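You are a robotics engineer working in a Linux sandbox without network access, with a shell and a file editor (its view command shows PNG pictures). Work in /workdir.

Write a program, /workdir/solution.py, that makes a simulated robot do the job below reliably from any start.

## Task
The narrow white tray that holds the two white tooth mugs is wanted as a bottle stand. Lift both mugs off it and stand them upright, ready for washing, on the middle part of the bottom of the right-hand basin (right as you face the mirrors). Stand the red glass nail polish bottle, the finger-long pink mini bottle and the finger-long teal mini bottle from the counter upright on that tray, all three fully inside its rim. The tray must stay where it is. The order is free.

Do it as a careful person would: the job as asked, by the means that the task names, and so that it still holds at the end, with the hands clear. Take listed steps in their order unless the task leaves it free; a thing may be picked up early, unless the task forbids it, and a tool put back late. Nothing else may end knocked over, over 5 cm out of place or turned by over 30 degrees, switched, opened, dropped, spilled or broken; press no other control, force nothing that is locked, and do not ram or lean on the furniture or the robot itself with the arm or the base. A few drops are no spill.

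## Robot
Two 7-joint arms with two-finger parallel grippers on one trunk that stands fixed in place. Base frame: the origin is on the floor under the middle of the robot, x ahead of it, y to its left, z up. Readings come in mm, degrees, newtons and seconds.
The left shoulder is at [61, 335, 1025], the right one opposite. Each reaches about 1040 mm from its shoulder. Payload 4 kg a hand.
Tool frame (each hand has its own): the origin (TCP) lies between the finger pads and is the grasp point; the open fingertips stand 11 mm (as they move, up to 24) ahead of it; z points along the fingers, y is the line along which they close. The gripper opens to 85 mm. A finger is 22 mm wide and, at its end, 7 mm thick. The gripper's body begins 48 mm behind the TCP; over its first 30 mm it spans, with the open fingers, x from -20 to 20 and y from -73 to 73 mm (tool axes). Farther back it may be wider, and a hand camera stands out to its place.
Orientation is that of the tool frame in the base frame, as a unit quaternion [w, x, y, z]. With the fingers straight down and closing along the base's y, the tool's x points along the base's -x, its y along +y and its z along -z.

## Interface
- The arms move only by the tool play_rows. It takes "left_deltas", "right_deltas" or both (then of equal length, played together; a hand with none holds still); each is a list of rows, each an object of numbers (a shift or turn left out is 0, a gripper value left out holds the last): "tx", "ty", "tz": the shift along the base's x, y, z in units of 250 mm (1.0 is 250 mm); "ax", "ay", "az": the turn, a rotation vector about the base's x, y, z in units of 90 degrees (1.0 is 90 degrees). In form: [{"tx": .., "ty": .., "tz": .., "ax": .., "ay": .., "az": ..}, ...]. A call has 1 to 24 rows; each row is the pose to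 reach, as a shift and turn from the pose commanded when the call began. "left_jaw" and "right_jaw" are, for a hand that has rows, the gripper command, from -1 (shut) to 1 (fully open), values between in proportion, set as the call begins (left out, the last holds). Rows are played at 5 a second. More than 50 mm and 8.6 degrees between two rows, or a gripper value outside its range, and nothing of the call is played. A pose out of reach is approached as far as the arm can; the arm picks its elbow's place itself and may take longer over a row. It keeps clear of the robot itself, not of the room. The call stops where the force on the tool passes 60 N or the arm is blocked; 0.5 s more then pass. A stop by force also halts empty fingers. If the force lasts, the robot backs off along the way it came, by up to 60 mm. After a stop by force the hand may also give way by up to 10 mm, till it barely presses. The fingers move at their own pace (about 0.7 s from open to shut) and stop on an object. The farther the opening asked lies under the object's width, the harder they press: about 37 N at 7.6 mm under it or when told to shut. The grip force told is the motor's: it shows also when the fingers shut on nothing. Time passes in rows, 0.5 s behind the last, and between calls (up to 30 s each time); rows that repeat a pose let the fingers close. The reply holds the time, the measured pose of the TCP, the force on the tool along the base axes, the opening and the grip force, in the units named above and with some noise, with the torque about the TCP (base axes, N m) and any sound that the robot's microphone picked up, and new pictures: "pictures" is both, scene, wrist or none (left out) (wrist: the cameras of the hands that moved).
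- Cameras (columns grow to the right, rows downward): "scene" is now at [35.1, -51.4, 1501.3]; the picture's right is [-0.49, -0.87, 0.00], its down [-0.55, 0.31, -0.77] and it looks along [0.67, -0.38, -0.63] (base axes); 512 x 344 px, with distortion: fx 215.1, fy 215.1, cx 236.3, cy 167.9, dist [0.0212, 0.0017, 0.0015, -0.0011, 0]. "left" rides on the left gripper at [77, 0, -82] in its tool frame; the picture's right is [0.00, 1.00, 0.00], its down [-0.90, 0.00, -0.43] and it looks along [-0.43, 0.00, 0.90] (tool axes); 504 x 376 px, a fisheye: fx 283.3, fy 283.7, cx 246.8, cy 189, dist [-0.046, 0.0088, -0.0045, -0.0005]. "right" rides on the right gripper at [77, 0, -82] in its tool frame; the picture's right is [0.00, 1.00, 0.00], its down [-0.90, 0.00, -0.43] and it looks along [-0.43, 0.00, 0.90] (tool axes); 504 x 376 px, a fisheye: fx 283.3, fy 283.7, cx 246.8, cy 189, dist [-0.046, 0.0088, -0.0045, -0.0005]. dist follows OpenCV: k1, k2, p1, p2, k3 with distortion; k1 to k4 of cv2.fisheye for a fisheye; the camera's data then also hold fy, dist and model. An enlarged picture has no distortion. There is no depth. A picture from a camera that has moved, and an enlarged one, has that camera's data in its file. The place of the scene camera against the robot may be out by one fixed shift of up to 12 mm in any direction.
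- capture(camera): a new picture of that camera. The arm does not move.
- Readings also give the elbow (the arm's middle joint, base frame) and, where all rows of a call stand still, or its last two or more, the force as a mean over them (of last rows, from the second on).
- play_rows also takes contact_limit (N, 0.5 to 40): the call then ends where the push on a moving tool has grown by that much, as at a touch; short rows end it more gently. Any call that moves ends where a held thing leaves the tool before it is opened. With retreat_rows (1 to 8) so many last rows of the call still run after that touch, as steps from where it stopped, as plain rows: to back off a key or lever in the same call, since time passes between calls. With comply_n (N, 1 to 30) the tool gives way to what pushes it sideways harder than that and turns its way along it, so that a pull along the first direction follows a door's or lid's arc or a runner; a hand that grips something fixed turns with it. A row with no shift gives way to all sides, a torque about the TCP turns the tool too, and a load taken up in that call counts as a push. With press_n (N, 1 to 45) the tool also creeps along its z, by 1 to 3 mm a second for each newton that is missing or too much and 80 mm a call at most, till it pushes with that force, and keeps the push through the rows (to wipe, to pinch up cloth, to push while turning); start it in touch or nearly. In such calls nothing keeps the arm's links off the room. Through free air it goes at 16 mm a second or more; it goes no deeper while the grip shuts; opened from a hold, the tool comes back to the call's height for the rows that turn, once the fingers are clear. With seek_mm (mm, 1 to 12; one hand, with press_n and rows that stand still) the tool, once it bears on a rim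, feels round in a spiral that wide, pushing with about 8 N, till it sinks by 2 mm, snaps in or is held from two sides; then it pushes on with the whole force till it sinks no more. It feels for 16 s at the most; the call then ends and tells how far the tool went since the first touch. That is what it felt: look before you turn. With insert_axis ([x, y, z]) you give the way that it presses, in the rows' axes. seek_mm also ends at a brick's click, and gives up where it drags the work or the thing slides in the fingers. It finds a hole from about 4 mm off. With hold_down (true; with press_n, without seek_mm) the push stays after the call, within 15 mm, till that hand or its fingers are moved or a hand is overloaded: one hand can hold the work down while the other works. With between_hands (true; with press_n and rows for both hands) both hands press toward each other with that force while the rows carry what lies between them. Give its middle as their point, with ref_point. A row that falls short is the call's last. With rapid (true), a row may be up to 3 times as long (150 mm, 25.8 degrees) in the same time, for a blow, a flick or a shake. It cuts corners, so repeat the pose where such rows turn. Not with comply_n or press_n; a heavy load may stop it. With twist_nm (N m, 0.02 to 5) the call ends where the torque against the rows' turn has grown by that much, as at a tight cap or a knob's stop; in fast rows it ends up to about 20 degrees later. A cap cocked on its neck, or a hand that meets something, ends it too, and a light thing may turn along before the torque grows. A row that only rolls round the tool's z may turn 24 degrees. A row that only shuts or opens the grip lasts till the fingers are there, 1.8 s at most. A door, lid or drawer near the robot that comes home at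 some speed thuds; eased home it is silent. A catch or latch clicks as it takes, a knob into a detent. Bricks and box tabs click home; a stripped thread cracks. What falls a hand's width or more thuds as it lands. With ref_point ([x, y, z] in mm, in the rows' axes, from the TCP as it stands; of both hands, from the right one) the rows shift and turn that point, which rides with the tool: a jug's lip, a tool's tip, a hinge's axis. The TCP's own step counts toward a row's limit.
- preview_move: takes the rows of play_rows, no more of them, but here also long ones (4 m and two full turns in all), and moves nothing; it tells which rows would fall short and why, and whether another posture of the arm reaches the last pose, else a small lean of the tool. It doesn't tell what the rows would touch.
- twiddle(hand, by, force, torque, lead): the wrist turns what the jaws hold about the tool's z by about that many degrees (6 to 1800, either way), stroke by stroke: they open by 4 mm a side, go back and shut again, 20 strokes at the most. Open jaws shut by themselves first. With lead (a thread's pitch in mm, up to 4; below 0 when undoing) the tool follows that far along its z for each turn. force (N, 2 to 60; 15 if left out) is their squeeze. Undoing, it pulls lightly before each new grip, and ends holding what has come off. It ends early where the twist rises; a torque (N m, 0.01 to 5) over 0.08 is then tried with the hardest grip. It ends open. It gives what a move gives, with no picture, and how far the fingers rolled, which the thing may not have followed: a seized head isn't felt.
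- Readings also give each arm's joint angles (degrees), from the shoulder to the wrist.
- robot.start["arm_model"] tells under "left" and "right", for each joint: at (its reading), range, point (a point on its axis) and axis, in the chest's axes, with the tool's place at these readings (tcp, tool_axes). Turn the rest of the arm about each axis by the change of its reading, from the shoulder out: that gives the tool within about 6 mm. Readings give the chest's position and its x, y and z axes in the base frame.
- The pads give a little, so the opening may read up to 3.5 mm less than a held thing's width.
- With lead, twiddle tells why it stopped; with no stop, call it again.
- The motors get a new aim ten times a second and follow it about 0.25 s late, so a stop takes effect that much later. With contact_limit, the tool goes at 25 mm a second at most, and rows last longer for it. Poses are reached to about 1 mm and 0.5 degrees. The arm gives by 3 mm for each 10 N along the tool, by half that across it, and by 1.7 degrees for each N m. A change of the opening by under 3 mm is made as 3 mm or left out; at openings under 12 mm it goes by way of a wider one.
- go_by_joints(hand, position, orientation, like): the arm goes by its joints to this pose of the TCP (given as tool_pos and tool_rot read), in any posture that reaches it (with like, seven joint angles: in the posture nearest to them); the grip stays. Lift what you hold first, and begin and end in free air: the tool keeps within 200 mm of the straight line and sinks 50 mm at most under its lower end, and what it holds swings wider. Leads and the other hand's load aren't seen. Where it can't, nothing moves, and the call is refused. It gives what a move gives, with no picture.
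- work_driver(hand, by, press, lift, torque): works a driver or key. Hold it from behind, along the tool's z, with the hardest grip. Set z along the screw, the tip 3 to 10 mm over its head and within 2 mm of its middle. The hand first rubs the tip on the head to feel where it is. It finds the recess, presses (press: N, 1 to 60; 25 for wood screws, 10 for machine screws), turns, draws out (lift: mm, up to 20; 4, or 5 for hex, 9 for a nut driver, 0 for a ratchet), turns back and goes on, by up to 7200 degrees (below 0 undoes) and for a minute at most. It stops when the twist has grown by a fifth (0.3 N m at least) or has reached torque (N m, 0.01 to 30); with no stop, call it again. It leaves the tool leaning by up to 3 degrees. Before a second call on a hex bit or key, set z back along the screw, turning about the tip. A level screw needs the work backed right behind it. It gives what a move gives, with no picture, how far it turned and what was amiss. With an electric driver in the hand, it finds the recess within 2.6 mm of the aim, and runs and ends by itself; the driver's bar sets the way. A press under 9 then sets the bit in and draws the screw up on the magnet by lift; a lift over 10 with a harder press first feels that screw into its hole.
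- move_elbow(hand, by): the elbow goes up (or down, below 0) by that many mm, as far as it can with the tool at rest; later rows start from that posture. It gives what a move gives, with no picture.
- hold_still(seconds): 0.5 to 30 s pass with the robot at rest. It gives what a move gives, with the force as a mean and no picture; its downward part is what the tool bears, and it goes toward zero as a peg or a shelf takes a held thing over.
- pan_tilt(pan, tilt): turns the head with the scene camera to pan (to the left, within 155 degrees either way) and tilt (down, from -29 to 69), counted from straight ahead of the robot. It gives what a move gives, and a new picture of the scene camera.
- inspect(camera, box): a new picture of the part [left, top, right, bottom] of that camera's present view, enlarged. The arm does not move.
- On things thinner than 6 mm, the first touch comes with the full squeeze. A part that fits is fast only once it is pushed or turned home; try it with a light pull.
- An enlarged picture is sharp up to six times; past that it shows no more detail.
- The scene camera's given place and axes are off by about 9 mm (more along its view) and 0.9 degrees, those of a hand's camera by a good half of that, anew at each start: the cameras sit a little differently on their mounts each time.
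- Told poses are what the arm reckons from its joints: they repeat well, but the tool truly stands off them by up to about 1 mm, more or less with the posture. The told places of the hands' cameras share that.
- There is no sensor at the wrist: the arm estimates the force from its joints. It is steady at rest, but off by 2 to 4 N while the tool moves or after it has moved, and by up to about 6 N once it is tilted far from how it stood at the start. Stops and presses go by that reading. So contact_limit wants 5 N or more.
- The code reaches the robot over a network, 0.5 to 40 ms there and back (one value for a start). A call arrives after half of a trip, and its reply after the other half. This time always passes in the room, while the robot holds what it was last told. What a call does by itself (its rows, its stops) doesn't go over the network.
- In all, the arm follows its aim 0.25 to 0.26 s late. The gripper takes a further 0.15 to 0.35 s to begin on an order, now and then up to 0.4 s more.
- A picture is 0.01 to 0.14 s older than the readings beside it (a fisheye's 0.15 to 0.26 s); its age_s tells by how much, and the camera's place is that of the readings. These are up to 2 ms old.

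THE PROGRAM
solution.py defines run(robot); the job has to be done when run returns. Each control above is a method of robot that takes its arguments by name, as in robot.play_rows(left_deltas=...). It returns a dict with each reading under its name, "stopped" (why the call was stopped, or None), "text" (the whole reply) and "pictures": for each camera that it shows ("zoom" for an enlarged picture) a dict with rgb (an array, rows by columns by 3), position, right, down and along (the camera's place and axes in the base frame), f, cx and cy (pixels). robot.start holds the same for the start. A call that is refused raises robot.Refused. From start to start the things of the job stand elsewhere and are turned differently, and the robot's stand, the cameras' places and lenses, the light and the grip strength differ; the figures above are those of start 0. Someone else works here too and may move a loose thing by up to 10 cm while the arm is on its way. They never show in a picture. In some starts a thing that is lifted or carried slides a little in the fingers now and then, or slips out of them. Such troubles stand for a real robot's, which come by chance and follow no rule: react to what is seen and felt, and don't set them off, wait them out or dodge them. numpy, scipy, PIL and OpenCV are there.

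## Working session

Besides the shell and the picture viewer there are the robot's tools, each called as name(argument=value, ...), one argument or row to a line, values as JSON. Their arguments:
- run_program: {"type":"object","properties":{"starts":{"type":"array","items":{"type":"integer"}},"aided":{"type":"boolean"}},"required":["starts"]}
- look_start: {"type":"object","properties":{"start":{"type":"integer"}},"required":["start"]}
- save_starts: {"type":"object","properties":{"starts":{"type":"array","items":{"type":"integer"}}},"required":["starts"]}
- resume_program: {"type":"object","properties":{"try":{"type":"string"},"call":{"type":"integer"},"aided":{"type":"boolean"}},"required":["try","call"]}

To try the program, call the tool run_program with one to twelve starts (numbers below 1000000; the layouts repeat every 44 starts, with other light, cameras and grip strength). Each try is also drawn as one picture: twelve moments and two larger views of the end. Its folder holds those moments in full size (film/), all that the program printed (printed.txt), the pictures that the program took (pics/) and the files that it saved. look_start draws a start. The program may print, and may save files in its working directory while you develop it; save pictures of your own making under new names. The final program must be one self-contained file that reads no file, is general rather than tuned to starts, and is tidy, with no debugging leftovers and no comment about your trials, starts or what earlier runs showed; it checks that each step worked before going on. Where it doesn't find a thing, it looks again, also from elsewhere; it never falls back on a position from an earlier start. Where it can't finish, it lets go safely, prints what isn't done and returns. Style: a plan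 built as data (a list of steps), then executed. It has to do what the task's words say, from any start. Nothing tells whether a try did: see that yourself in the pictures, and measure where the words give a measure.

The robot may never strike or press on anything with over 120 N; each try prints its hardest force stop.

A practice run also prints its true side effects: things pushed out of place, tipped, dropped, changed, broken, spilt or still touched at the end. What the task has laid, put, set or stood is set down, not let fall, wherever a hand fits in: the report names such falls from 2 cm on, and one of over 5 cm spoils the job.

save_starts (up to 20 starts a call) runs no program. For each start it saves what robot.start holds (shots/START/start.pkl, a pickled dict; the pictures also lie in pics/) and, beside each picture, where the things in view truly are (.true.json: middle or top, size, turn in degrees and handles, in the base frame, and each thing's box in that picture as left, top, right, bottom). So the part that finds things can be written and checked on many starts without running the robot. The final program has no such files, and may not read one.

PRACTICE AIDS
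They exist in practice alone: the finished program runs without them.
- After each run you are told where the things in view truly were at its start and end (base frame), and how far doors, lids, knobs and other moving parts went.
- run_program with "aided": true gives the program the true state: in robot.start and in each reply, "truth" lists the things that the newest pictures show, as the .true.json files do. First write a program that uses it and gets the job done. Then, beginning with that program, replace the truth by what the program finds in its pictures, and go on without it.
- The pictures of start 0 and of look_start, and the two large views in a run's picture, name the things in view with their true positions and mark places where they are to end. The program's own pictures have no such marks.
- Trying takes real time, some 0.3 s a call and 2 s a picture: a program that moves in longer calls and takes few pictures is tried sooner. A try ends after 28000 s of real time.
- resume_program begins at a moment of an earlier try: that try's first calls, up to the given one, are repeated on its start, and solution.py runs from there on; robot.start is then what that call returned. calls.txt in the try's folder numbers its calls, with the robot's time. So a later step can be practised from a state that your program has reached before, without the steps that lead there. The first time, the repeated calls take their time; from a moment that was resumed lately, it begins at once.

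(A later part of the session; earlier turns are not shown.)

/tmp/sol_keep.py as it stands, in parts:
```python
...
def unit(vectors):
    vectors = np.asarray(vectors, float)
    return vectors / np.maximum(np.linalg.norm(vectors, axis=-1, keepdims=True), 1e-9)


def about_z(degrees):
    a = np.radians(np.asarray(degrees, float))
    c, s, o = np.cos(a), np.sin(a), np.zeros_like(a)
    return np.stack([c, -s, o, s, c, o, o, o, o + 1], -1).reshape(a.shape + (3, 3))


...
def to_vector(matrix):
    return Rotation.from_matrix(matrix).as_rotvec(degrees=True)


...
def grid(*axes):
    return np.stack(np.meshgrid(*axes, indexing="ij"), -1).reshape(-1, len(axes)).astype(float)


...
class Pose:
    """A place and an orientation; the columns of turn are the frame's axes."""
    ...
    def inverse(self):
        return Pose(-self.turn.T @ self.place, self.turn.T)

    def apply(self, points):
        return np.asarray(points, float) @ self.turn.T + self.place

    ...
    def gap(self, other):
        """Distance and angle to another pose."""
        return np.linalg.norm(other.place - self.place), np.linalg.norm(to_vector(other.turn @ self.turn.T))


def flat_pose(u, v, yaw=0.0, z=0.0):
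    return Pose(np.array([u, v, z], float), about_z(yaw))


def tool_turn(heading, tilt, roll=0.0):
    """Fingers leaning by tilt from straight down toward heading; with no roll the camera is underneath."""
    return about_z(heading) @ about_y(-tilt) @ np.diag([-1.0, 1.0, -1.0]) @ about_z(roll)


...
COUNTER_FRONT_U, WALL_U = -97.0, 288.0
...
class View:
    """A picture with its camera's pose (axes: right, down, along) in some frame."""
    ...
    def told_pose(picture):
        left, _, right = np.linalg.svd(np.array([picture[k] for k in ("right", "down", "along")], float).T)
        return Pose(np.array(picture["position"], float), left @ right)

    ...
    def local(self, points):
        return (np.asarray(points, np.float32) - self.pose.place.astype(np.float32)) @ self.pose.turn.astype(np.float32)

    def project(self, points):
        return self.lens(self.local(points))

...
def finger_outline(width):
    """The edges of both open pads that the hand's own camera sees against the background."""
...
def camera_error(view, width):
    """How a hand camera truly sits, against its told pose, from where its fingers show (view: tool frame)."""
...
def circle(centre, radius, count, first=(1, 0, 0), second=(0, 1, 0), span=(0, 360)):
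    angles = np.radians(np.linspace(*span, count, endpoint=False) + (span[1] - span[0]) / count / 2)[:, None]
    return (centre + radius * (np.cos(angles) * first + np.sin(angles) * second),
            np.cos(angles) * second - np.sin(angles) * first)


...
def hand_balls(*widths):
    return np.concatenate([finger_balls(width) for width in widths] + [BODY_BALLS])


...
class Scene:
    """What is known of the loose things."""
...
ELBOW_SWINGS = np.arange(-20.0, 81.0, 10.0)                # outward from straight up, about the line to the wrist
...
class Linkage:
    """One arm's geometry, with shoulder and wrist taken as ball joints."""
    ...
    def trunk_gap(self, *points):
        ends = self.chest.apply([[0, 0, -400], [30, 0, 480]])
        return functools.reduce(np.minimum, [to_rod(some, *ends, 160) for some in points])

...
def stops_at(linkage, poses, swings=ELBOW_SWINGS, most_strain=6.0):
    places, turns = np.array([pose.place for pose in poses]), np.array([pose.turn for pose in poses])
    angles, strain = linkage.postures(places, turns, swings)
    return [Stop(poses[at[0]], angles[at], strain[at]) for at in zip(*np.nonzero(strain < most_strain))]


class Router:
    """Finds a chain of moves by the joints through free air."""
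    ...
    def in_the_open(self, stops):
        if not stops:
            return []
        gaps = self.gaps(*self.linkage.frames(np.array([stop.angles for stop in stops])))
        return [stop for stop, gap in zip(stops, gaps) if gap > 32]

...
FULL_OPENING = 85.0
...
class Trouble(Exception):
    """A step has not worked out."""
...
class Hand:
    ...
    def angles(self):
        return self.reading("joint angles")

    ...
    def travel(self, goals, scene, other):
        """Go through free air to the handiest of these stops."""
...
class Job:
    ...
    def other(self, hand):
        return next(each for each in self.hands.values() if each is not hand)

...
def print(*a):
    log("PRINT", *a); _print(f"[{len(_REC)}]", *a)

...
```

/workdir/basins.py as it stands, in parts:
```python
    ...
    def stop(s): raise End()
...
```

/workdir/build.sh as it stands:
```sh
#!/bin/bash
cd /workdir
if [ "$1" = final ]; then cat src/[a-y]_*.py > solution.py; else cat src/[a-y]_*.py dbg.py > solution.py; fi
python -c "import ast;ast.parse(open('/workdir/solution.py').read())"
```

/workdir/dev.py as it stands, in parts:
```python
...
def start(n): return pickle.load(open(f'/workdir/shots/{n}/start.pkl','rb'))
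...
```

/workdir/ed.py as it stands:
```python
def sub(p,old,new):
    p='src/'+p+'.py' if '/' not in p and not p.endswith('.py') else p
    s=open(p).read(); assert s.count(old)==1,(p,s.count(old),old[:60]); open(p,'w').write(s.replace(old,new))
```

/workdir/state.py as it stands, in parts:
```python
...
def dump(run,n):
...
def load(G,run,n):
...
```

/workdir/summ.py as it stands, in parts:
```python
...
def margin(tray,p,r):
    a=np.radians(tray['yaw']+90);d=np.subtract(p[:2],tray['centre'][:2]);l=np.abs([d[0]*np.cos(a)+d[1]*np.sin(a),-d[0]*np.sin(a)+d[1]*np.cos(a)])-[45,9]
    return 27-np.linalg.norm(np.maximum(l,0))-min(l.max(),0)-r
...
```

```bash
cd /workdir && python - <<'E'
import pickle, numpy as np, glob, json, re
import solution as S
np.set_printoptions(precision=0, suppress=True, linewidth=170)
seen={}
for f in sorted(glob.glob('shots/*/pics/*.true.json')):
    t=json.load(open(f)); t=t['things'] if isinstance(t,dict) else t
    d=f.rsplit('/',1)[0]
    allt=[x for g in glob.glob(d+'/*.true.json') for x in (lambda t: t['things'] if isinstance(t,dict) else t)(json.load(open(g)))]
    b=[x for x in allt if x['name']=='far basin']
    if not b: continue
    room=S.flat_pose(*b[0]['top'][:2], b[0]['yaw']-180)
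    for x in t:
        p=x.get('centre',x.get('top'))
        seen.setdefault(x['name'],[]).append((room.inverse().apply(p),x.get('size'),x.get('yaw',0)-b[0]['yaw']+180))
for d in sorted(glob.glob('runs/032_*')):
    s,rec=pickle.load(open(d+'/rec.pkl','rb'))
    ts=[x for n,k,r in rec if not isinstance(r,str) and 'truth' in r for x in (r['truth']['things'] if isinstance(r['truth'],dict) else r['truth'])]
    b=[x for x in ts if x['name']=='far basin'][0]; room=S.flat_pose(*b['top'][:2], b['yaw']-180)
    for x in ts:
        if x['name'] not in seen: seen[x['name']]=[(room.inverse().apply(x.get('centre',x.get('top'))),x.get('size'),x.get('yaw',0)-b['yaw']+180)]
for n,v in seen.items(): print(n,len(v),np.median([a[0] for a in v],0),np.ptp([a[0] for a in v],axis=0),v[0][1],v[0][2]%360)
E
cat > solution.py <<'E'
def run(robot):
    import numpy as np, pickle
    out=[]
    p=np.array(robot.start["right_tool_pos"]); goal=np.array([330,-120,1120])
    try: robot.go_by_joints(hand="right",position=goal.tolist(),orientation=[0,0,1,0])
    except robot.Refused as e: print(e)
    for pan in (-30,-60,-90,-130,-155,155,120,85,50):
        r=robot.pan_tilt(pan=pan,tilt=12)
        out.append((r["pictures"]["scene"],r.get("truth")))
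    pickle.dump(out,open("views.pkl","wb"))
E
```

```text
tooth mug 288 [211. 155. 967.] [ 81. 196.   0.] [60.0, 57.0, 75.0] 118.0
far basin 144 [  0.   0. 827.] [0. 0. 0.] [150.0, 300.0] 180.0
nail polish 138 [  58. -432.  848.] [234. 224.   0.] [28.0, 28.0, 70.0] 161.0
mug tray 255 [203. 156. 931.] [ 64. 145.   2.] [78.0, 150.0, 12.0] 118.0
mini body lotion bottle 144 [  17. -407.  859.] [227. 216.   0.] [30.0, 30.0, 92.0] 87.0
mini shampoo bottle 141 [  26. -398.  859.] [223. 204.   0.] [30.0, 30.0, 92.0] 230.0
near basin pop-up plug 60 [ 38. 690. 843.] [0. 0. 0.] None 0.0
far basin pop-up plug 66 [ 38.   0. 843.] [0. 0. 0.] None 0.0
cleaning rag 42 [-10. 345. 825.] [1. 1. 0.] None 0.0
far tap lever 57 [ 189.   -5. 1051.] [1. 1. 0.] None 0.0
near tap lever 36 [ 189.  686. 1051.] [0. 0. 0.] None 0.0
hand towel 30 [ 247.  273. 1220.] [1. 1. 0.] None 45.0
squeegee 24 [ 241. -207. 1016.] [0. 1. 0.] [88.0, 240.0, 183.0] 188.0
mirror door 3 [ 177.  -68. 1552.] [0. 0. 0.] None 45.0
hand soap pump 9 [ 206.  854. 1081.] [0. 0. 0.] None 0.0
hand soap dispenser 9 [210. 862. 992.] [0. 0. 0.] [64.0, 64.0, 127.0] 330.0
soap tray 3 [210. 887. 931.] [0. 0. 0.] [82.0, 130.0, 12.0] 180.0
hair dryer button 1 [  13. -669.  868.] [0. 0. 0.] None 0.0
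hair dryer 1 [  14. -727.  850.] [0. 0. 0.] [263.0, 266.0, 100.0] 170.0
hair dryer cord 1 [  89. -734.  849.] [0. 0. 0.] None 0.0
chrome pipe 1 [ 25.  78. 498.] [0. 0. 0.] [24.0, 24.0, 125.0] 175.0
small basket 1 [ 25.  88. 489.] [0. 0. 0.] [124.0, 118.0, 85.0] 180.0
hair dryer plug 1 [ 248. -596.  817.] [0. 0. 0.] [36.0, 50.0, 49.0] 330.0
air freshener 1 [ 236. -723.  888.] [0. 0. 0.] [72.0, 72.0, 150.0] 215.0
soap refill pouch 1 [ 211. -804.  860.] [0. 0. 0.] None 0.0
bath towel 1 [ 134. -372.  469.] [0. 0. 0.] None 0.0
toilet paper pack 1 [  52. -705.  536.] [0. 0. 0.] [215.0, 112.0, 200.0] 180.0
floor cleaner bottle 1 [ 226. -897.  952.] [0. 0. 0.] [108.0, 71.0, 278.0] 215.0
wicker basket 1 [ 66. 377. 555.] [0. 0. 0.] [260.0, 260.0, 238.0] 180.0
shower mat 1 [ 77.  36. 441.] [0. 0. 0.] None 45.0
toilet roll 1 [-752. -608.  794.] [0. 0. 0.] [95.0, 98.0, 97.0] 315.0
big flush button 1 [-909. -532. 1044.] [0. 0. 0.] None 315.0
small flush button 1 [-989. -452. 1044.] [0. 0. 0.] None 315.0
vacuum filter 1 [ -175. -1051.  1301.] [0. 0. 0.] [90.0, 90.0, 72.0] 190.0
kitchen roll 1 [  106. -1050.   927.] [0. 0. 0.] [118.0, 121.0, 228.0] 180.0
bathroom cleaner bottle 1 [  210. -1008.   967.] [0. 0. 0.] [55.0, 96.0, 308.0] 242.0
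towel loop 1 [ 263.  277. 1504.] [0. 0. 0.] [3.0, 24.0, 24.0] 181.0
```

run_program(
  starts=[37,11,18],
  aided=true,
)

```text
start 37: the program ran to its end; ended at 31 s after 10 calls; force stops 0; side effects: none; picture: runs/034_start37/film.png
truly, at the start (base frame, mm): tooth mug middle [845.0, -192.0, 967.0], turned -178.0 degrees; far basin top [612.0, -265.0, 827.0], turned 180.0 degrees; tooth mug middle [843.0, -125.0, 967.0], turned -178.0 degrees; nail polish middle [564.0, -744.0, 848.0], turned 64.0 degrees; mug tray middle [844.0, -157.0, 931.0], turned -178.0 degrees; mini body lotion bottle middle [629.0, -583.0, 859.0], turned 98.0 degrees; mug tray top [844.0, -157.0, 929.0], turned -178.0 degrees; mini shampoo bottle middle [628.0, -689.0, 859.0], turned 25.0 degrees; near basin pop-up plug middle [650.0, 425.0, 843.0], slid to -9.0 (shut -9.0, open 3.0); far basin pop-up plug middle [650.0, -265.0, 843.0], slid to -9.0 (shut -9.0, open 3.0); squeegee middle [853.0, -472.0, 1016.0], turned -172.0 degrees; far tap lever middle [801.0, -270.0, 1051.0], turned to -0.0 degrees (shut 0.0, open 25.0)
truly, at the end (base frame, mm): tooth mug middle [845.0, -192.0, 967.0], turned -178.0 degrees; far basin top [612.0, -265.0, 827.0], turned 180.0 degrees; tooth mug middle [843.0, -125.0, 967.0], turned -178.0 degrees; nail polish middle [564.0, -744.0, 848.0], turned 64.0 degrees; mug tray middle [844.0, -157.0, 931.0], turned -178.0 degrees; mini body lotion bottle middle [629.0, -583.0, 859.0], turned 98.0 degrees; mug tray top [844.0, -157.0, 929.0], turned -178.0 degrees; mini shampoo bottle middle [628.0, -689.0, 859.0], turned 25.0 degrees; near basin pop-up plug middle [650.0, 425.0, 843.0], slid to -9.0 (shut -9.0,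 open 3.0); near tap lever middle [801.0, 421.0, 1051.0], turned to -0.0 degrees (shut 0.0, open 25.0); far basin pop-up plug middle [650.0, -265.0, 843.0], slid to -9.0 (shut -9.0, open 3.0); cleaning rag middle [602.0, 80.0, 825.0], its own corners [[690.0, 101.0, 816.0], [532.0, 98.0, 816.0], [534.0, 47.0, 816.0], [684.0, 61.0, 816.0]], 53% lying open
truly, parts that move: near basin pop-up plug slides from -9 (shut) to 3 (open) mm: -9 at the start, -9 to -9 on the way, -9 at the end; far basin pop-up plug slides from -9 (shut) to 3 (open) mm: -9 at the start, -9 to -9 on the way, -9 at the end; far tap lever turns from 0 (shut) to 25 (open) degrees: -0 at the start, -0 to -0 on the way, -0 at the end; near tap lever turns from 0 (shut) to 25 (open) degrees: -0 at the start, -0 to -0 on the way, -0 at the end

start 11: the program ran to its end; ended at 17 s after 10 calls; force stops 0; side effects: none; picture: runs/034_start11/film.png
truly, at the start (base frame, mm): tooth mug middle [778.0, 171.0, 967.0], turned 80.0 degrees; far basin top [612.0, 35.0, 827.0], turned 180.0 degrees; tooth mug middle [844.0, 159.0, 967.0], turned 80.0 degrees; nail polish middle [687.0, -280.0, 848.0], turned 6.0 degrees; mug tray middle [812.0, 165.0, 931.0], turned 80.0 degrees; mini body lotion bottle middle [675.0, -406.0, 859.0], turned -126.0 degrees; mini shampoo bottle middle [613.0, -411.0, 859.0], turned -122.0 degrees; far basin pop-up plug middle [650.0, 35.0, 843.0], slid to -9.0 (shut -9.0, open 3.0); cleaning rag middle [602.0, 380.0, 825.0], its own corners [[690.0, 401.0, 816.0], [532.0, 398.0, 816.0], [534.0, 347.0, 816.0], [684.0, 361.0, 816.0]], 53% lying open; far tap lever middle [801.0, 30.0, 1051.0], turned to -0.0 degrees (shut 0.0, open 25.0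)
truly, at the end (base frame, mm): tooth mug middle [778.0, 171.0, 967.0], turned 80.0 degrees; far basin top [612.0, 35.0, 827.0], turned 180.0 degrees; tooth mug middle [844.0, 159.0, 967.0], turned 80.0 degrees; nail polish middle [687.0, -280.0, 848.0], turned 6.0 degrees; mug tray middle [812.0, 165.0, 931.0], turned 80.0 degrees; mini body lotion bottle middle [675.0, -406.0, 859.0], turned -126.0 degrees; mini shampoo bottle middle [613.0, -411.0, 859.0], turned -122.0 degrees; far basin pop-up plug middle [650.0, 35.0, 843.0], slid to -9.0 (shut -9.0, open 3.0); cleaning rag middle [602.0, 380.0, 825.0], its own corners [[690.0, 401.0, 816.0], [532.0, 398.0, 816.0], [534.0, 347.0, 816.0], [684.0, 361.0, 816.0]], 53% lying open
truly, parts that move: far basin pop-up plug slides from -9 (shut) to 3 (open) mm: -9 at the start, -9 to -9 on the way, -9 at the end; far tap lever turns from 0 (shut) to 25 (open) degrees: -0 at the start, -0 to -0 on the way, -0 at the end

start 18: the program ran to its end; ended at 19 s after 10 calls; force stops 0; side effects: none; picture: runs/034_start18/film.png
truly, at the start (base frame, mm): tooth mug middle [469.0, 713.0, 967.0], turned 89.0 degrees; far basin top [479.0, 457.0, 827.0], turned -135.0 degrees; tooth mug middle [536.0, 712.0, 967.0], turned 89.0 degrees; nail polish middle [897.0, 197.0, 848.0], turned 134.0 degrees; mug tray middle [504.0, 712.0, 931.0], turned 89.0 degrees; mini body lotion bottle middle [824.0, 83.0, 859.0], turned -2.0 degrees; mug tray top [504.0, 712.0, 929.0], turned 89.0 degrees; mini shampoo bottle middle [774.0, 314.0, 859.0], turned 165.0 degrees; far tap lever middle [616.0, 588.0, 1051.0], turned to -0.0 degrees (shut 0.0, open 25.0); far basin pop-up plug middle [506.0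, 484.0, 843.0], slid to -9.0 (shut -9.0, open 3.0); hand towel middle [460.0, 826.0, 1220.0], its own corners [[452.0, 876.0, 982.0], [515.0, 740.0, 996.0], [426.0, 913.0, 1235.0], [367.0, 780.0, 1239.0]], 8% lying open; cleaning rag middle [228.0, 694.0, 825.0], its own corners [[275.0, 772.0, 816.0], [165.0, 657.0, 816.0], [203.0, 623.0, 816.0], [299.0, 739.0, 816.0]], 53% lying open; squeegee middle [795.0, 482.0, 1016.0], turned -127.0 degrees
truly, at the end (base frame, mm): tooth mug middle [469.0, 713.0, 967.0], turned 89.0 degrees; far basin top [479.0, 457.0, 827.0], turned -135.0 degrees; tooth mug middle [536.0, 712.0, 967.0], turned 89.0 degrees; nail polish middle [897.0, 197.0, 848.0], turned 134.0 degrees; mug tray middle [504.0, 712.0, 931.0], turned 89.0 degrees; mini body lotion bottle middle [824.0, 83.0, 859.0], turned -2.0 degrees; mug tray top [504.0, 712.0, 929.0], turned 89.0 degrees; far tap lever middle [616.0, 588.0, 1051.0], turned to -0.0 degrees (shut 0.0, open 25.0); far basin pop-up plug middle [506.0, 484.0, 843.0], slid to -9.0 (shut -9.0, open 3.0); hand towel middle [460.0, 826.0, 1220.0], its own corners [[452.0, 876.0, 982.0], [515.0, 740.0, 996.0], [426.0, 913.0, 1235.0], [367.0, 780.0, 1239.0]], 8% lying open; cleaning rag middle [228.0, 694.0, 825.0], its own corners [[275.0, 772.0, 816.0], [165.0, 657.0, 816.0], [203.0, 623.0, 816.0], [299.0, 739.0, 816.0]], 53% lying open; squeegee middle [795.0, 482.0, 1016.0], turned -127.0 degrees
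truly, parts that move: far tap lever turns from 0 (shut) to 25 (open) degrees: -0 at the start, -0 to -0 on the way, -0 at the end; far basin pop-up plug slides from -9 (shut) to 3 (open) mm: -9 at the start, -9 to -9 on the way, -9 at the end
```

```bash
cd /workdir && ./build.sh && cat > roomshow.py <<'E'
import pickle, numpy as np, cv2, sys
import solution as S
rooms={37:S.flat_pose(612,-265),11:S.flat_pose(612,35),18:S.flat_pose(479,457,45)}
def box_edges(lo,hi):
    c=S.grid(*zip(lo,hi)); return [(a,b) for i,a in enumerate(c) for b in c[:i] if (a!=b).sum()==1]
E_=box_edges((-260,-1150,0),(-90,-940,1360))
for z in (0,1000,2000):
    E_+=[((288,-1100,z),(-341,-1100,z)),((-341,-1100,z),(-1400,-41,z)),((288,1020,z),(-1200,1020,z))]
for u in range(-341,-1400,-200): E_+=[((u,-1441-u,0),(u,-1441-u,2000))]
for u in range(288,-1300,-200): E_+=[((u,1020,0),(u,1020,2000))]
pick=[(int(a.split(':')[0]),int(a.split(':')[1])) for a in sys.argv[1:]]
tiles=[]
for st,i in pick:
    p,t=pickle.load(open(f'runs/034_start{st}/views.pkl','rb'))[i]
    v=S.View(p, rooms[st].inverse()@S.View.told_pose(p))
    im=np.ascontiguousarray(np.uint8(p['rgb'])[:,:,::-1])
    for a,b in E_:
        pts=np.linspace(a,b,40); l=v.local(pts); ok=(l[:,2]>100)&(np.abs(l[:,:2]).max(1)<1.5*l[:,2])
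        for x,y in v.project(pts[ok]): cv2.circle(im,(int(x),int(y)),0,(0,255,0),-1)
    cv2.putText(im,f'{st}:{i}',(5,15),0,0.5,(0,255,255),1)
    tiles.append(im)
cv2.imwrite('v/room2.png',np.vstack([np.hstack(tiles[i:i+3]) for i in range(0,len(tiles),3)]))
E
python roomshow.py 37:1 11:1 18:0 37:3 11:3 18:3 11:4 11:5 18:5 37:6 37:7 11:7
python - <<'E'
import pickle, numpy as np
import solution as S
np.set_printoptions(precision=0, suppress=True, linewidth=170)
rooms={37:S.flat_pose(612,-265),11:S.flat_pose(612,35),18:S.flat_pose(479,457,45)}
seen={}
for st in rooms:
    for p,t in pickle.load(open(f'/workdir/runs/034_start{st}/views.pkl','rb')):
        for x in (t['things'] if isinstance(t,dict) else t or []):
            seen[x['name']]=(rooms[st].inverse().apply(x.get('centre',x.get('top'))),x.get('size'))
for n,v in seen.items():
    if v[0][0]<-120 or abs(v[0][1])>800: print(n,*v)
E
```

```text
(no output)
```

View /workdir/v/room2.png

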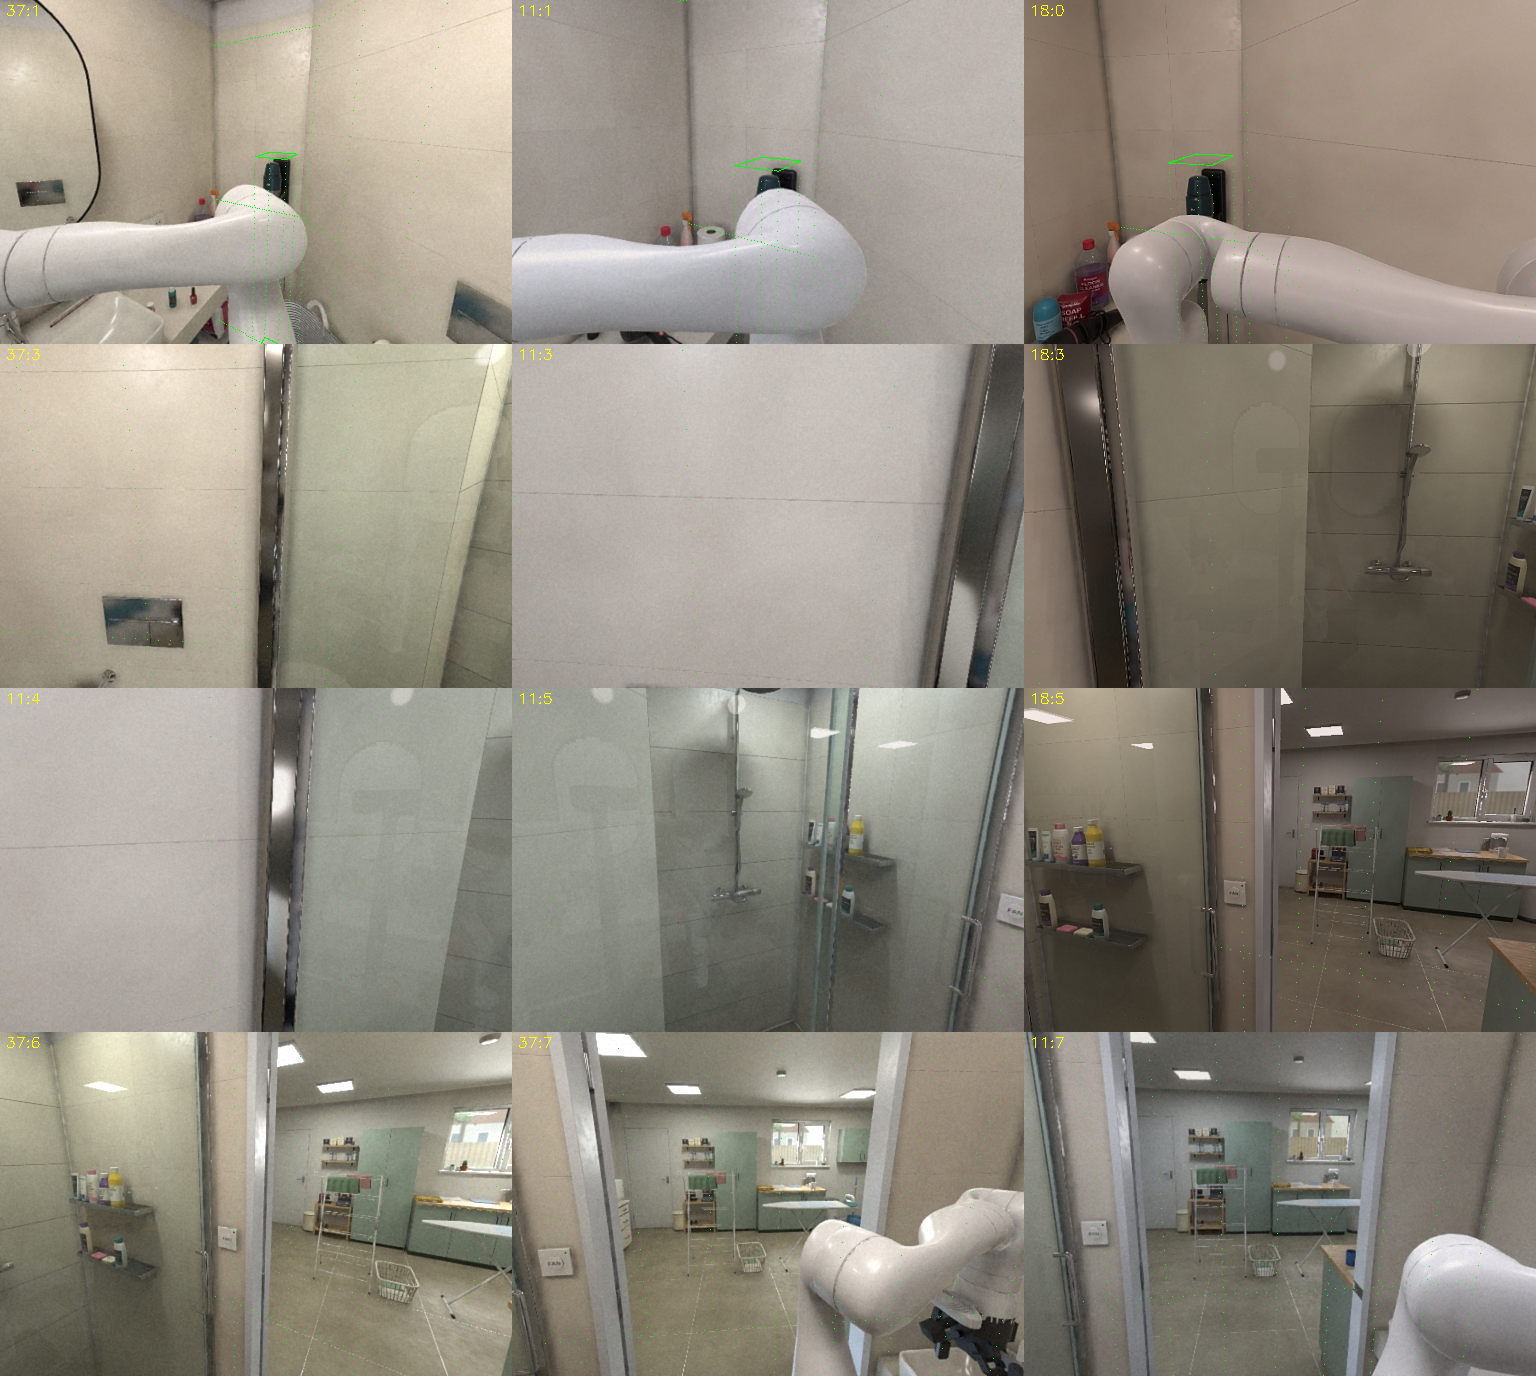

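```bash
cd /workdir && python - <<'E'
import pickle, numpy as np, cv2
import solution as S
np.set_printoptions(precision=0, suppress=True, linewidth=170)
rooms={37:S.flat_pose(612,-265),11:S.flat_pose(612,35),18:S.flat_pose(479,457,45)}
def ray(st,i,x,y=170):
    p,t=pickle.load(open(f'runs/034_start{st}/views.pkl','rb'))[i]
    pose=rooms[st].inverse()@S.View.told_pose(p)
    K=np.array([[p['f'],0,p['cx']],[0,p.get('fy',p['f']),p['cy']],[0,0,1]])
    a=cv2.undistortPoints(np.float32([[[x,y]]]),K,np.array(p['dist']))[0,0]
    return pose.place[:2],S.unit((pose.turn@np.r_[a,1])[:2])
def tri(*obs):
    A=[];b=[]
    for o in obs:
        c,d=ray(*o); n=np.array([-d[1],d[0]]); A.append(n); b.append(n@c)
    x=np.linalg.lstsq(np.array(A),np.array(b),rcond=None)[0]; return x, np.array(A)@x-b
print('shower right',tri((37,3,272),(11,3,462),(11,4,283),(18,3,81)))
print('shower left',tri((18,5,183),(37,6,203),(11,7,31),(11,5,476)))
print('shower mid',tri((11,5,335),))
print('door left',tri((37,7,83),(11,7,101),(18,5,248),(37,6,262)))
print('door right',tri((37,7,376),(11,7,356)))
E
```

```text
shower right (array([-1178.,  -200.]), array([-0., -3.,  4., -0.]))
shower left (array([-1162.,   899.]), array([-11.,   8.,  -5.,   8.]))
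shower mid (array([-387., -379.]), array([0.]))
door left (array([-1004.,   995.]), array([  3., -13.,   6.,   4.]))
door right (array([ -10., 1246.]), array([-0., -0.]))
```

```bash
cd /workdir && python - <<'E'
from ed import sub
sub('e_space', '''    ((WALL_U, -1200, 0), (400, 1200, 2500)),
    ((-1500, -1300, 0), (400, -1100, 2500)),
    ((-1500, 1020, 0), (400, 1200, 2500)),
''', '')
sub('e_space', '''FURNITURE_BOXES = (
''', '''WALL_NORMALS = np.float32(unit([(-1, 0, 0), (0, -1, 0), (1, 0, 0), (1, 1, 0), (0, 1, 0)]))
WALL_DISTANCES = np.float32([WALL_U, 990, 1150, 1005, 900])    # mirrors, door, shower, toilet, vacuum cleaner
FURNITURE_BOXES = (
''')
sub('e_space', '''def hollow_walls():''', '''def to_walls(points):
    return (points @ WALL_NORMALS.T + WALL_DISTANCES).min(-1)


def hollow_walls():''')
sub('e_space', '''    parts = [np.maximum(block, (points @ normals.T - offsets).min(-1)),
''', '''    parts = [np.maximum(block, (points @ normals.T - offsets).min(-1)), to_walls(points),
''')
sub('f_joints', '''        trunk = self.trunk_gap(self.mount.apply(elbow), self.mount.apply(wrist)[:, None])[:, None]
        return angles, np.where((margin.min(-1) > 4) & (angles[..., 3] > 17) & (trunk > 0), strain, np.inf)
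''', '''        elbow, wrist = self.mount.apply(elbow), self.mount.apply(wrist)[:, None]
        clear = (self.trunk_gap(elbow, wrist) > 0) & (to_walls(elbow) > 110)
        return angles, np.where((margin.min(-1) > 4) & (angles[..., 3] > 17) & clear[:, None], strain, np.inf)
''')
sub('k_job', '''    def park(self, hand):
        if not hand.parked:
            linkage = hand.linkage
            poses = [Pose(linkage.mount.place + about_z(heading) @ [380, 0, 125], tool_turn(heading + spin, 0))
                     for heading in linkage.outward * np.array([50, 65, 80]) for spin in (0, 90, 180, 270)]
            hand.travel(stops_at(linkage, poses, ELBOW_SWINGS[::2]), self.scene, self.other(hand))
''', '''    def in_the_open(self, hand, stops):
        return Router(hand.linkage, self.scene, hand_balls(FULL_OPENING), []).in_the_open(stops)

    def park(self, hand):
        if not hand.parked:
            linkage = hand.linkage
            poses = [Pose(linkage.mount.place + about_z(heading) @ [380, 0, 125], tool_turn(heading + spin, 0))
                     for heading in linkage.outward * np.array([50, 65, 80]) for spin in (0, 90, 180, 270)]
            stops = self.in_the_open(hand, stops_at(linkage, poses, ELBOW_SWINGS[::2]))
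            hand.travel(stops, self.scene, self.other(hand))
''')
sub('k_job', '''            router = Router(hand.linkage, self.scene, hand_balls(FULL_OPENING), [])
            if stops := router.in_the_open(sight.stops(hand.linkage)):
''', '''            if stops := self.in_the_open(hand, sight.stops(hand.linkage)):
''')
sub('i_hand', '''        if stopped:
            raise Trouble(f"the {self.side} arm was stopped on its way: {stopped}")
''', '''        if stopped or self.pose.gap(stop.pose)[0] > 15:
            raise Trouble(f"the {self.side} arm was held up on its way: {stopped or 'it fell short'}")
''')
E
./build.sh; cat summ.py; cat cam.py | head -60; python - <<'E'
import numpy as np, solution as S
np.set_printoptions(precision=0, suppress=True, linewidth=170)
sc=S.Scene()
for place,yaw in (((-661,21),-45),((-662,109),-45),((-612,-35),0),((-713,68),0),((-611,268),0),((-605,110),45),((-669,19),45)):
  for side in ('left','right'):
    L=S.Linkage(side,S.flat_pose(*place,yaw,1025))
    poses=[S.Pose(L.mount.place+S.about_z(h)@[380,0,125],S.tool_turn(h+s,0)) for h in L.outward*np.array([50,65,80]) for s in (0,90,180,270)]
    st=S.stops_at(L,poses,S.ELBOW_SWINGS[::2]); o=S.Router(L,sc,S.hand_balls(85),[]).in_the_open(st)
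    print(place,yaw,side,len(st),len(o),{tuple(x.pose.place.round()[:2].tolist()) for x in o})
E
```

```text
"""python summ.py RUNPREFIX: end margins and events, from the logged truth"""
import sys,glob,pickle,re
import numpy as np
N={'nail polish':18.5,'mini body lotion bottle':15,'mini shampoo bottle':15}
def margin(tray,p,r):
    a=np.radians(tray['yaw']+90);d=np.subtract(p[:2],tray['centre'][:2]);l=np.abs([d[0]*np.cos(a)+d[1]*np.sin(a),-d[0]*np.sin(a)+d[1]*np.cos(a)])-[45,9]
    return 27-np.linalg.norm(np.maximum(l,0))-min(l.max(),0)-r
for run in sorted(glob.glob('runs/'+sys.argv[1]+'*'),key=lambda s:int(s.split('start')[1].split('_')[0])):
    start,rec=pickle.load(open(run+'/rec.pkl','rb'));last={};mugs=[];ev=[];held=0
    for i,(n,k,r) in enumerate([(0,0,start)]+rec):
        if isinstance(r,str) or 'truth' not in r or not r.get('pictures'): continue
        T=r['truth'];T=T['things'] if isinstance(T,dict) else T
        m=[t for t in T if t['name']=='tooth mug']
        if len(m)==2: mugs=m
        for t in T:
            if t['name'] in N or t['name']=='mug tray':
                if 'centre' not in t: continue
                o=last.get(t['name'])
                if o and abs(o['centre'][2]-t['centre'][2])<30 and t['foot_top_z'][0]<815 and o['foot_top_z'][0]<815 or (o and t['name']=='mug tray'):
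                    d=np.linalg.norm(np.subtract(o['centre'],t['centre']))
                    if d>3.5: ev.append(f"{i}:{t['name'][-12:]} moved {d:.0f}")
                last[t['name']]=t
            if t['name']=='far basin': basin=t
    a=np.radians(basin['yaw']-180);R=np.array([[np.cos(a),np.sin(a)],[-np.sin(a),np.cos(a)]])
    L=open(run+'/log.txt').read()
    print(run[5:],'margins',[round(margin(last['mug tray'],last[n]['centre'],N[n])) if last[n]['tilt']<3 else 'TILT' for n in N],'mugs',[(R@np.subtract(m['centre'][:2],basin['top'][:2])).round().astype(int).tolist() for m in mugs],ev,
          'slides',[(a,b) for a,b,c in [(l.split(']')[0][1:],re.search(r'TRUE shift \[(.*?)\]',l),l) for l in L.splitlines() if '] held' in l] if b and np.abs(np.array(b[1].split(),float)).max()>4 for b in [b[1]]][:3])
import numpy as np, cv2, pickle
from PIL import Image, ImageDraw
from lib0 import *
def axes(p):
    M=np.array([p['right'],p['down'],p['along']],float); u,_,vt=np.linalg.svd(M); return u@vt
def project(p,P):
    c=(np.asarray(P,float)-p['position'])@axes(p).T
    x,y,z=c[...,0],c[...,1],c[...,2]
    m=p.get('model'); fy=p.get('fy',p['f'])
    if m=='fisheye':
        r=np.hypot(x,y)+1e-9; t=np.arctan2(r,z); k=p['dist']; t=np.minimum(t,1.35); t2=t*t
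        s=t*(1+t2*(k[0]+t2*(k[1]+t2*(k[2]+t2*k[3]))))/r; a,b=x*s,y*s
    else:
        z=np.maximum(z,1e-3); a,b=x/z,y/z
        if m=='radial':
            k1,k2,p1,p2,k3=p['dist']; r2=np.minimum(a*a+b*b,4); s=1+r2*(k1+r2*(k2+r2*k3))
            a,b=a*s+2*p1*a*b+p2*(r2+2*a*a),b*s+p1*(r2+2*b*b)+2*p2*a*b
    return np.stack([p['f']*a+p['cx'],fy*b+p['cy']],-1)
def ray(p,px):
    px=np.asarray(px,float).reshape(-1,1,2); K=np.array([[p['f'],0,p['cx']],[0,p.get('fy',p['f']),p['cy']],[0,0,1]])
    m=p.get('model')
    if m=='fisheye': n=cv2.fisheye.undistortPoints(px,K,np.array(p['dist']))
    else: n=cv2.undistortPoints(px,K,np.array(p['dist']) if m else None)
    d=np.c_[n.reshape(-1,2),np.ones(len(px))]@axes(p); return d/np.linalg.norm(d,axis=1)[:,None]
def toroom(p,o,yaw):
    q=dict(p); R=Rz(yaw); q['position']=R.T@(p['position']-o)
    for k in('right','down','along'): q[k]=R.T@p[k]
    return q
def load(run):
    d=pickle.load(open(run+'/data.pkl','rb')); return [toroom(p,d['o'],d['yaw']) for p in d['pics']],d
def tri(obs):
    A=np.zeros((3,3));b=np.zeros(3)
    for p,px in obs:
        d=ray(p,px)[0]; M=np.eye(3)-np.outer(d,d); A+=M; b+=M@p['position']
    P=np.linalg.solve(A,b); return P.round(),[float(np.linalg.norm(project(p,P)-px).round(1)) for p,px in obs]
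def ortho(p,z,u=(-200,330),v=(-400,400),s=1.0,grid=50):
    U,V=np.meshgrid(np.arange(u[1],u[0],-s),np.arange(v[1],v[0],-s),indexing='ij')
    px=project(p,np.stack([U,V,np.full(U.shape,z)],-1)).astype(np.float32)
    im=cv2.remap(p['rgb'],px[...,0],px[...,1],cv2.INTER_CUBIC)
    if grid:
        for a in range(-1000,1000,grid):
            for b in range(-1000,1000,grid):
                c=(int((v[1]-b)/s),int((u[1]-a)/s))
                cv2.circle(im,c,2 if (a%100==0 and b%100==0) else 1,(255,0,0) if a and b else (0,0,255),-1)
    return im
(-661, 21) -45 left 89 89 {(-141.0, 503.0), (-319.0, 586.0), (-225.0, 556.0)}
(-661, 21) -45 right 57 24 {(-608.0, -546.0), (-691.0, -599.0)}
(-662, 109) -45 left 89 89 {(-226.0, 644.0), (-142.0, 591.0), (-320.0, 674.0)}
(-662, 109) -45 right 73 54 {(-692.0, -511.0), (-609.0, -458.0)}
(-612, -35) 0 left 105 105 {(-391.0, 639.0), (-308.0, 586.0), (-486.0, 669.0)}
(-612, -35) 0 right 105 105 {(-391.0, -709.0), (-486.0, -739.0), (-308.0, -656.0)}
(-713, 68) 0 left 105 105 {(-492.0, 742.0), (-409.0, 689.0), (-587.0, 772.0)}
(-713, 68) 0 right 105 105 {(-587.0, -636.0), (-492.0, -606.0), (-409.0, -553.0)}
(-611, 268) 0 left 105 17 {(-307.0, 889.0)}
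(-611, 268) 0 right 105 105 {(-390.0, -406.0), (-485.0, -436.0), (-307.0, -353.0)}
(-605, 110) 45 left 105 105 {(-730.0, 760.0), (-635.0, 730.0), (-552.0, 677.0)}
(-605, 110) 45 right 89 89 {(-169.0, -425.0), (-263.0, -455.0), (-85.0, -372.0)}
(-669, 19) 45 left 105 105 {(-616.0, 586.0), (-794.0, 669.0), (-699.0, 639.0)}
(-669, 19) 45 right 89 89 {(-233.0, -516.0), (-327.0, -546.0), (-149.0, -463.0)}
```

```bash
cd /workdir && python - <<'E'
from ed import sub
sub('e_space', 'WALL_U, 990, 1150', 'WALL_U, 1005, 1150')
sub('k_job', '''    def park(self, hand):
        if not hand.parked:
            linkage = hand.linkage
            poses = [Pose(linkage.mount.place + about_z(heading) @ [380, 0, 125], tool_turn(heading + spin, 0))
                     for heading in linkage.outward * np.array([50, 65, 80]) for spin in (0, 90, 180, 270)]
            stops = self.in_the_open(hand, stops_at(linkage, poses, ELBOW_SWINGS[::2]))
            hand.travel(stops, self.scene, self.other(hand))
''', '''    def stops_aside(self, hand, angles):
        """Stops at these angles outward from the shoulder."""
        linkage = hand.linkage
        poses = [Pose(linkage.mount.place + about_z(heading) @ [380, 0, 125], tool_turn(heading + spin, 0))
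                 for heading in linkage.outward * np.array(angles) for spin in (0, 90, 180, 270)]
        return self.in_the_open(hand, stops_at(linkage, poses, ELBOW_SWINGS[::2]))

    def park(self, hand):
        if not hand.parked:
            stops = self.stops_aside(hand, (50, 65, 80)) or self.stops_aside(hand, (20, 35))
            hand.travel(stops, self.scene, self.other(hand))
''')
E
./build.sh; cat > calshow.py <<'E'
import pickle, numpy as np, cv2, sys
import solution as S
from scipy.spatial.transform import Rotation
np.set_printoptions(precision=1, suppress=True, linewidth=170)
s,rec=pickle.load(open(f'runs/{sys.argv[1]}/rec.pkl','rb'))
tiles=[]
for side in ('left','right'):
    wide=s['pictures'][side]
    base=S.Pose(np.array(s[side+'_tool_pos']),Rotation.from_quat(np.roll(s[side+'_tool_rot'],-1)).as_matrix())
    told=base.inverse()@S.View.told_pose(wide)
    n,k,r=next(x for x in rec if x[0]=='capture' and x[1]['camera']==side); p=r['pictures'][side]
    both={**p,'rgb':np.maximum(p['rgb'],wide['rgb'])}; w=s[side+'_gripper_width']
    err=S.camera_error(S.View(both,told),w); print(side,told.place,err.place,S.to_vector(err.turn),w)
    v=S.View(both,told@err); im=cv2.resize(np.uint8(255*(both['rgb']/255.)**0.6)[:,:,::-1],None,fx=3,fy=3,interpolation=cv2.INTER_CUBIC)
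    for x,y in v.project(S.finger_outline(w)[0]): cv2.circle(im,(int(3*x+1),int(3*y+1)),1,(0,255,0),-1)
    tiles.append(im[600:1128])
cv2.imwrite('v/cal.png',np.vstack(tiles))
E
python calshow.py 032_start145; head -50 ba.py
```

```text
left [ 76.6   0.5 -81.4] [ 1.2  0.1 -1.9] [0.  0.  0.7] 85.1
right [ 77.1   0.5 -81.8] [-4.   1.  -1.2] [ 0.   0.  -0.7] 85.1
import sys
from cam import *
from scipy.optimize import least_squares
np.set_printoptions(precision=2,suppress=True)
def corr(p,c):
    q=dict(p);A=axes(p);q['position']=p['position']+A.T@c[:3];B=Rot.from_rotvec(np.radians(c[3:])).as_matrix().T@A
    q['right'],q['down'],q['along']=B;return q
def handeye(P):
    sift=cv2.SIFT_create(contrastThreshold=0.015);F=[]
    for p in P:
        g=cv2.resize(cv2.cvtColor(p['rgb'],cv2.COLOR_RGB2GRAY),None,fx=2,fy=2,interpolation=cv2.INTER_CUBIC)
        m=np.full(g.shape,255,np.uint8);m[480:,:310]=0;m[480:,660:]=0
        k,d=sift.detectAndCompute(g,m);F.append((np.array([a.pt for a in k])/2-0.25-0.125,d))
    M=[]
    for i in range(len(P)):
        for j in range(i):
            if np.linalg.norm(P[i]['position']-P[j]['position'])<15: continue
            for a,b in cv2.BFMatcher().knnMatch(F[i][1],F[j][1],k=2):
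                if a.distance<0.75*b.distance: M.append((i,j,a.queryIdx,a.trainIdx))
    M=np.array(M)
    D=[ray(p,f[0])@axes(p).T for p,f in zip(P,F)]
    di=np.array([D[i][a] for i,j,a,b in M]);dj=np.array([D[j][b] for i,j,a,b in M])
    def res(c):
        Q=[corr(p,c) for p in P];A=np.array([axes(q) for q in Q]);O=np.array([q['position'] for q in Q])
        a=np.einsum('ni,nij->nj',di,A[M[:,0]]);b=np.einsum('ni,nij->nj',dj,A[M[:,1]]);t=O[M[:,0]]-O[M[:,1]]
        return 283*np.sum(np.cross(t,a)*b,1)/np.sqrt((np.cross(t,a)**2).sum(1)+(np.cross(t,b)**2).sum(1))
    c=np.zeros(6)
    for s in (4,2,1,0.4): r=least_squares(res,c,loss='cauchy',f_scale=s);c=r.x
    e=res(c);print(len(M),(abs(e)<1).sum(),np.median(abs(e)),c,'sd',np.sqrt(np.diag(np.linalg.inv(r.jac.T@r.jac)))*0.4)
    return c
if __name__=='__main__':
    P,d=load('runs/008_start14')
    c=handeye([p for p in P if p['tag'] in('ba',)])
    c=handeye([p for p in P if p['tag'] in('ba','towel','fing85')][:-2])
    np.save('c14.npy',c)
    for p in P[:9]:
        s=p['state'];R=q2R(s['right_tool_rot']);print(p['tag'],s['right_gripper_width'],R.T@(p['position']+d['o']-s['right_tool_pos']),(axes(p)@R).ravel(),p['f'],p['cx'],p['cy'],p['rgb'].shape)
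```

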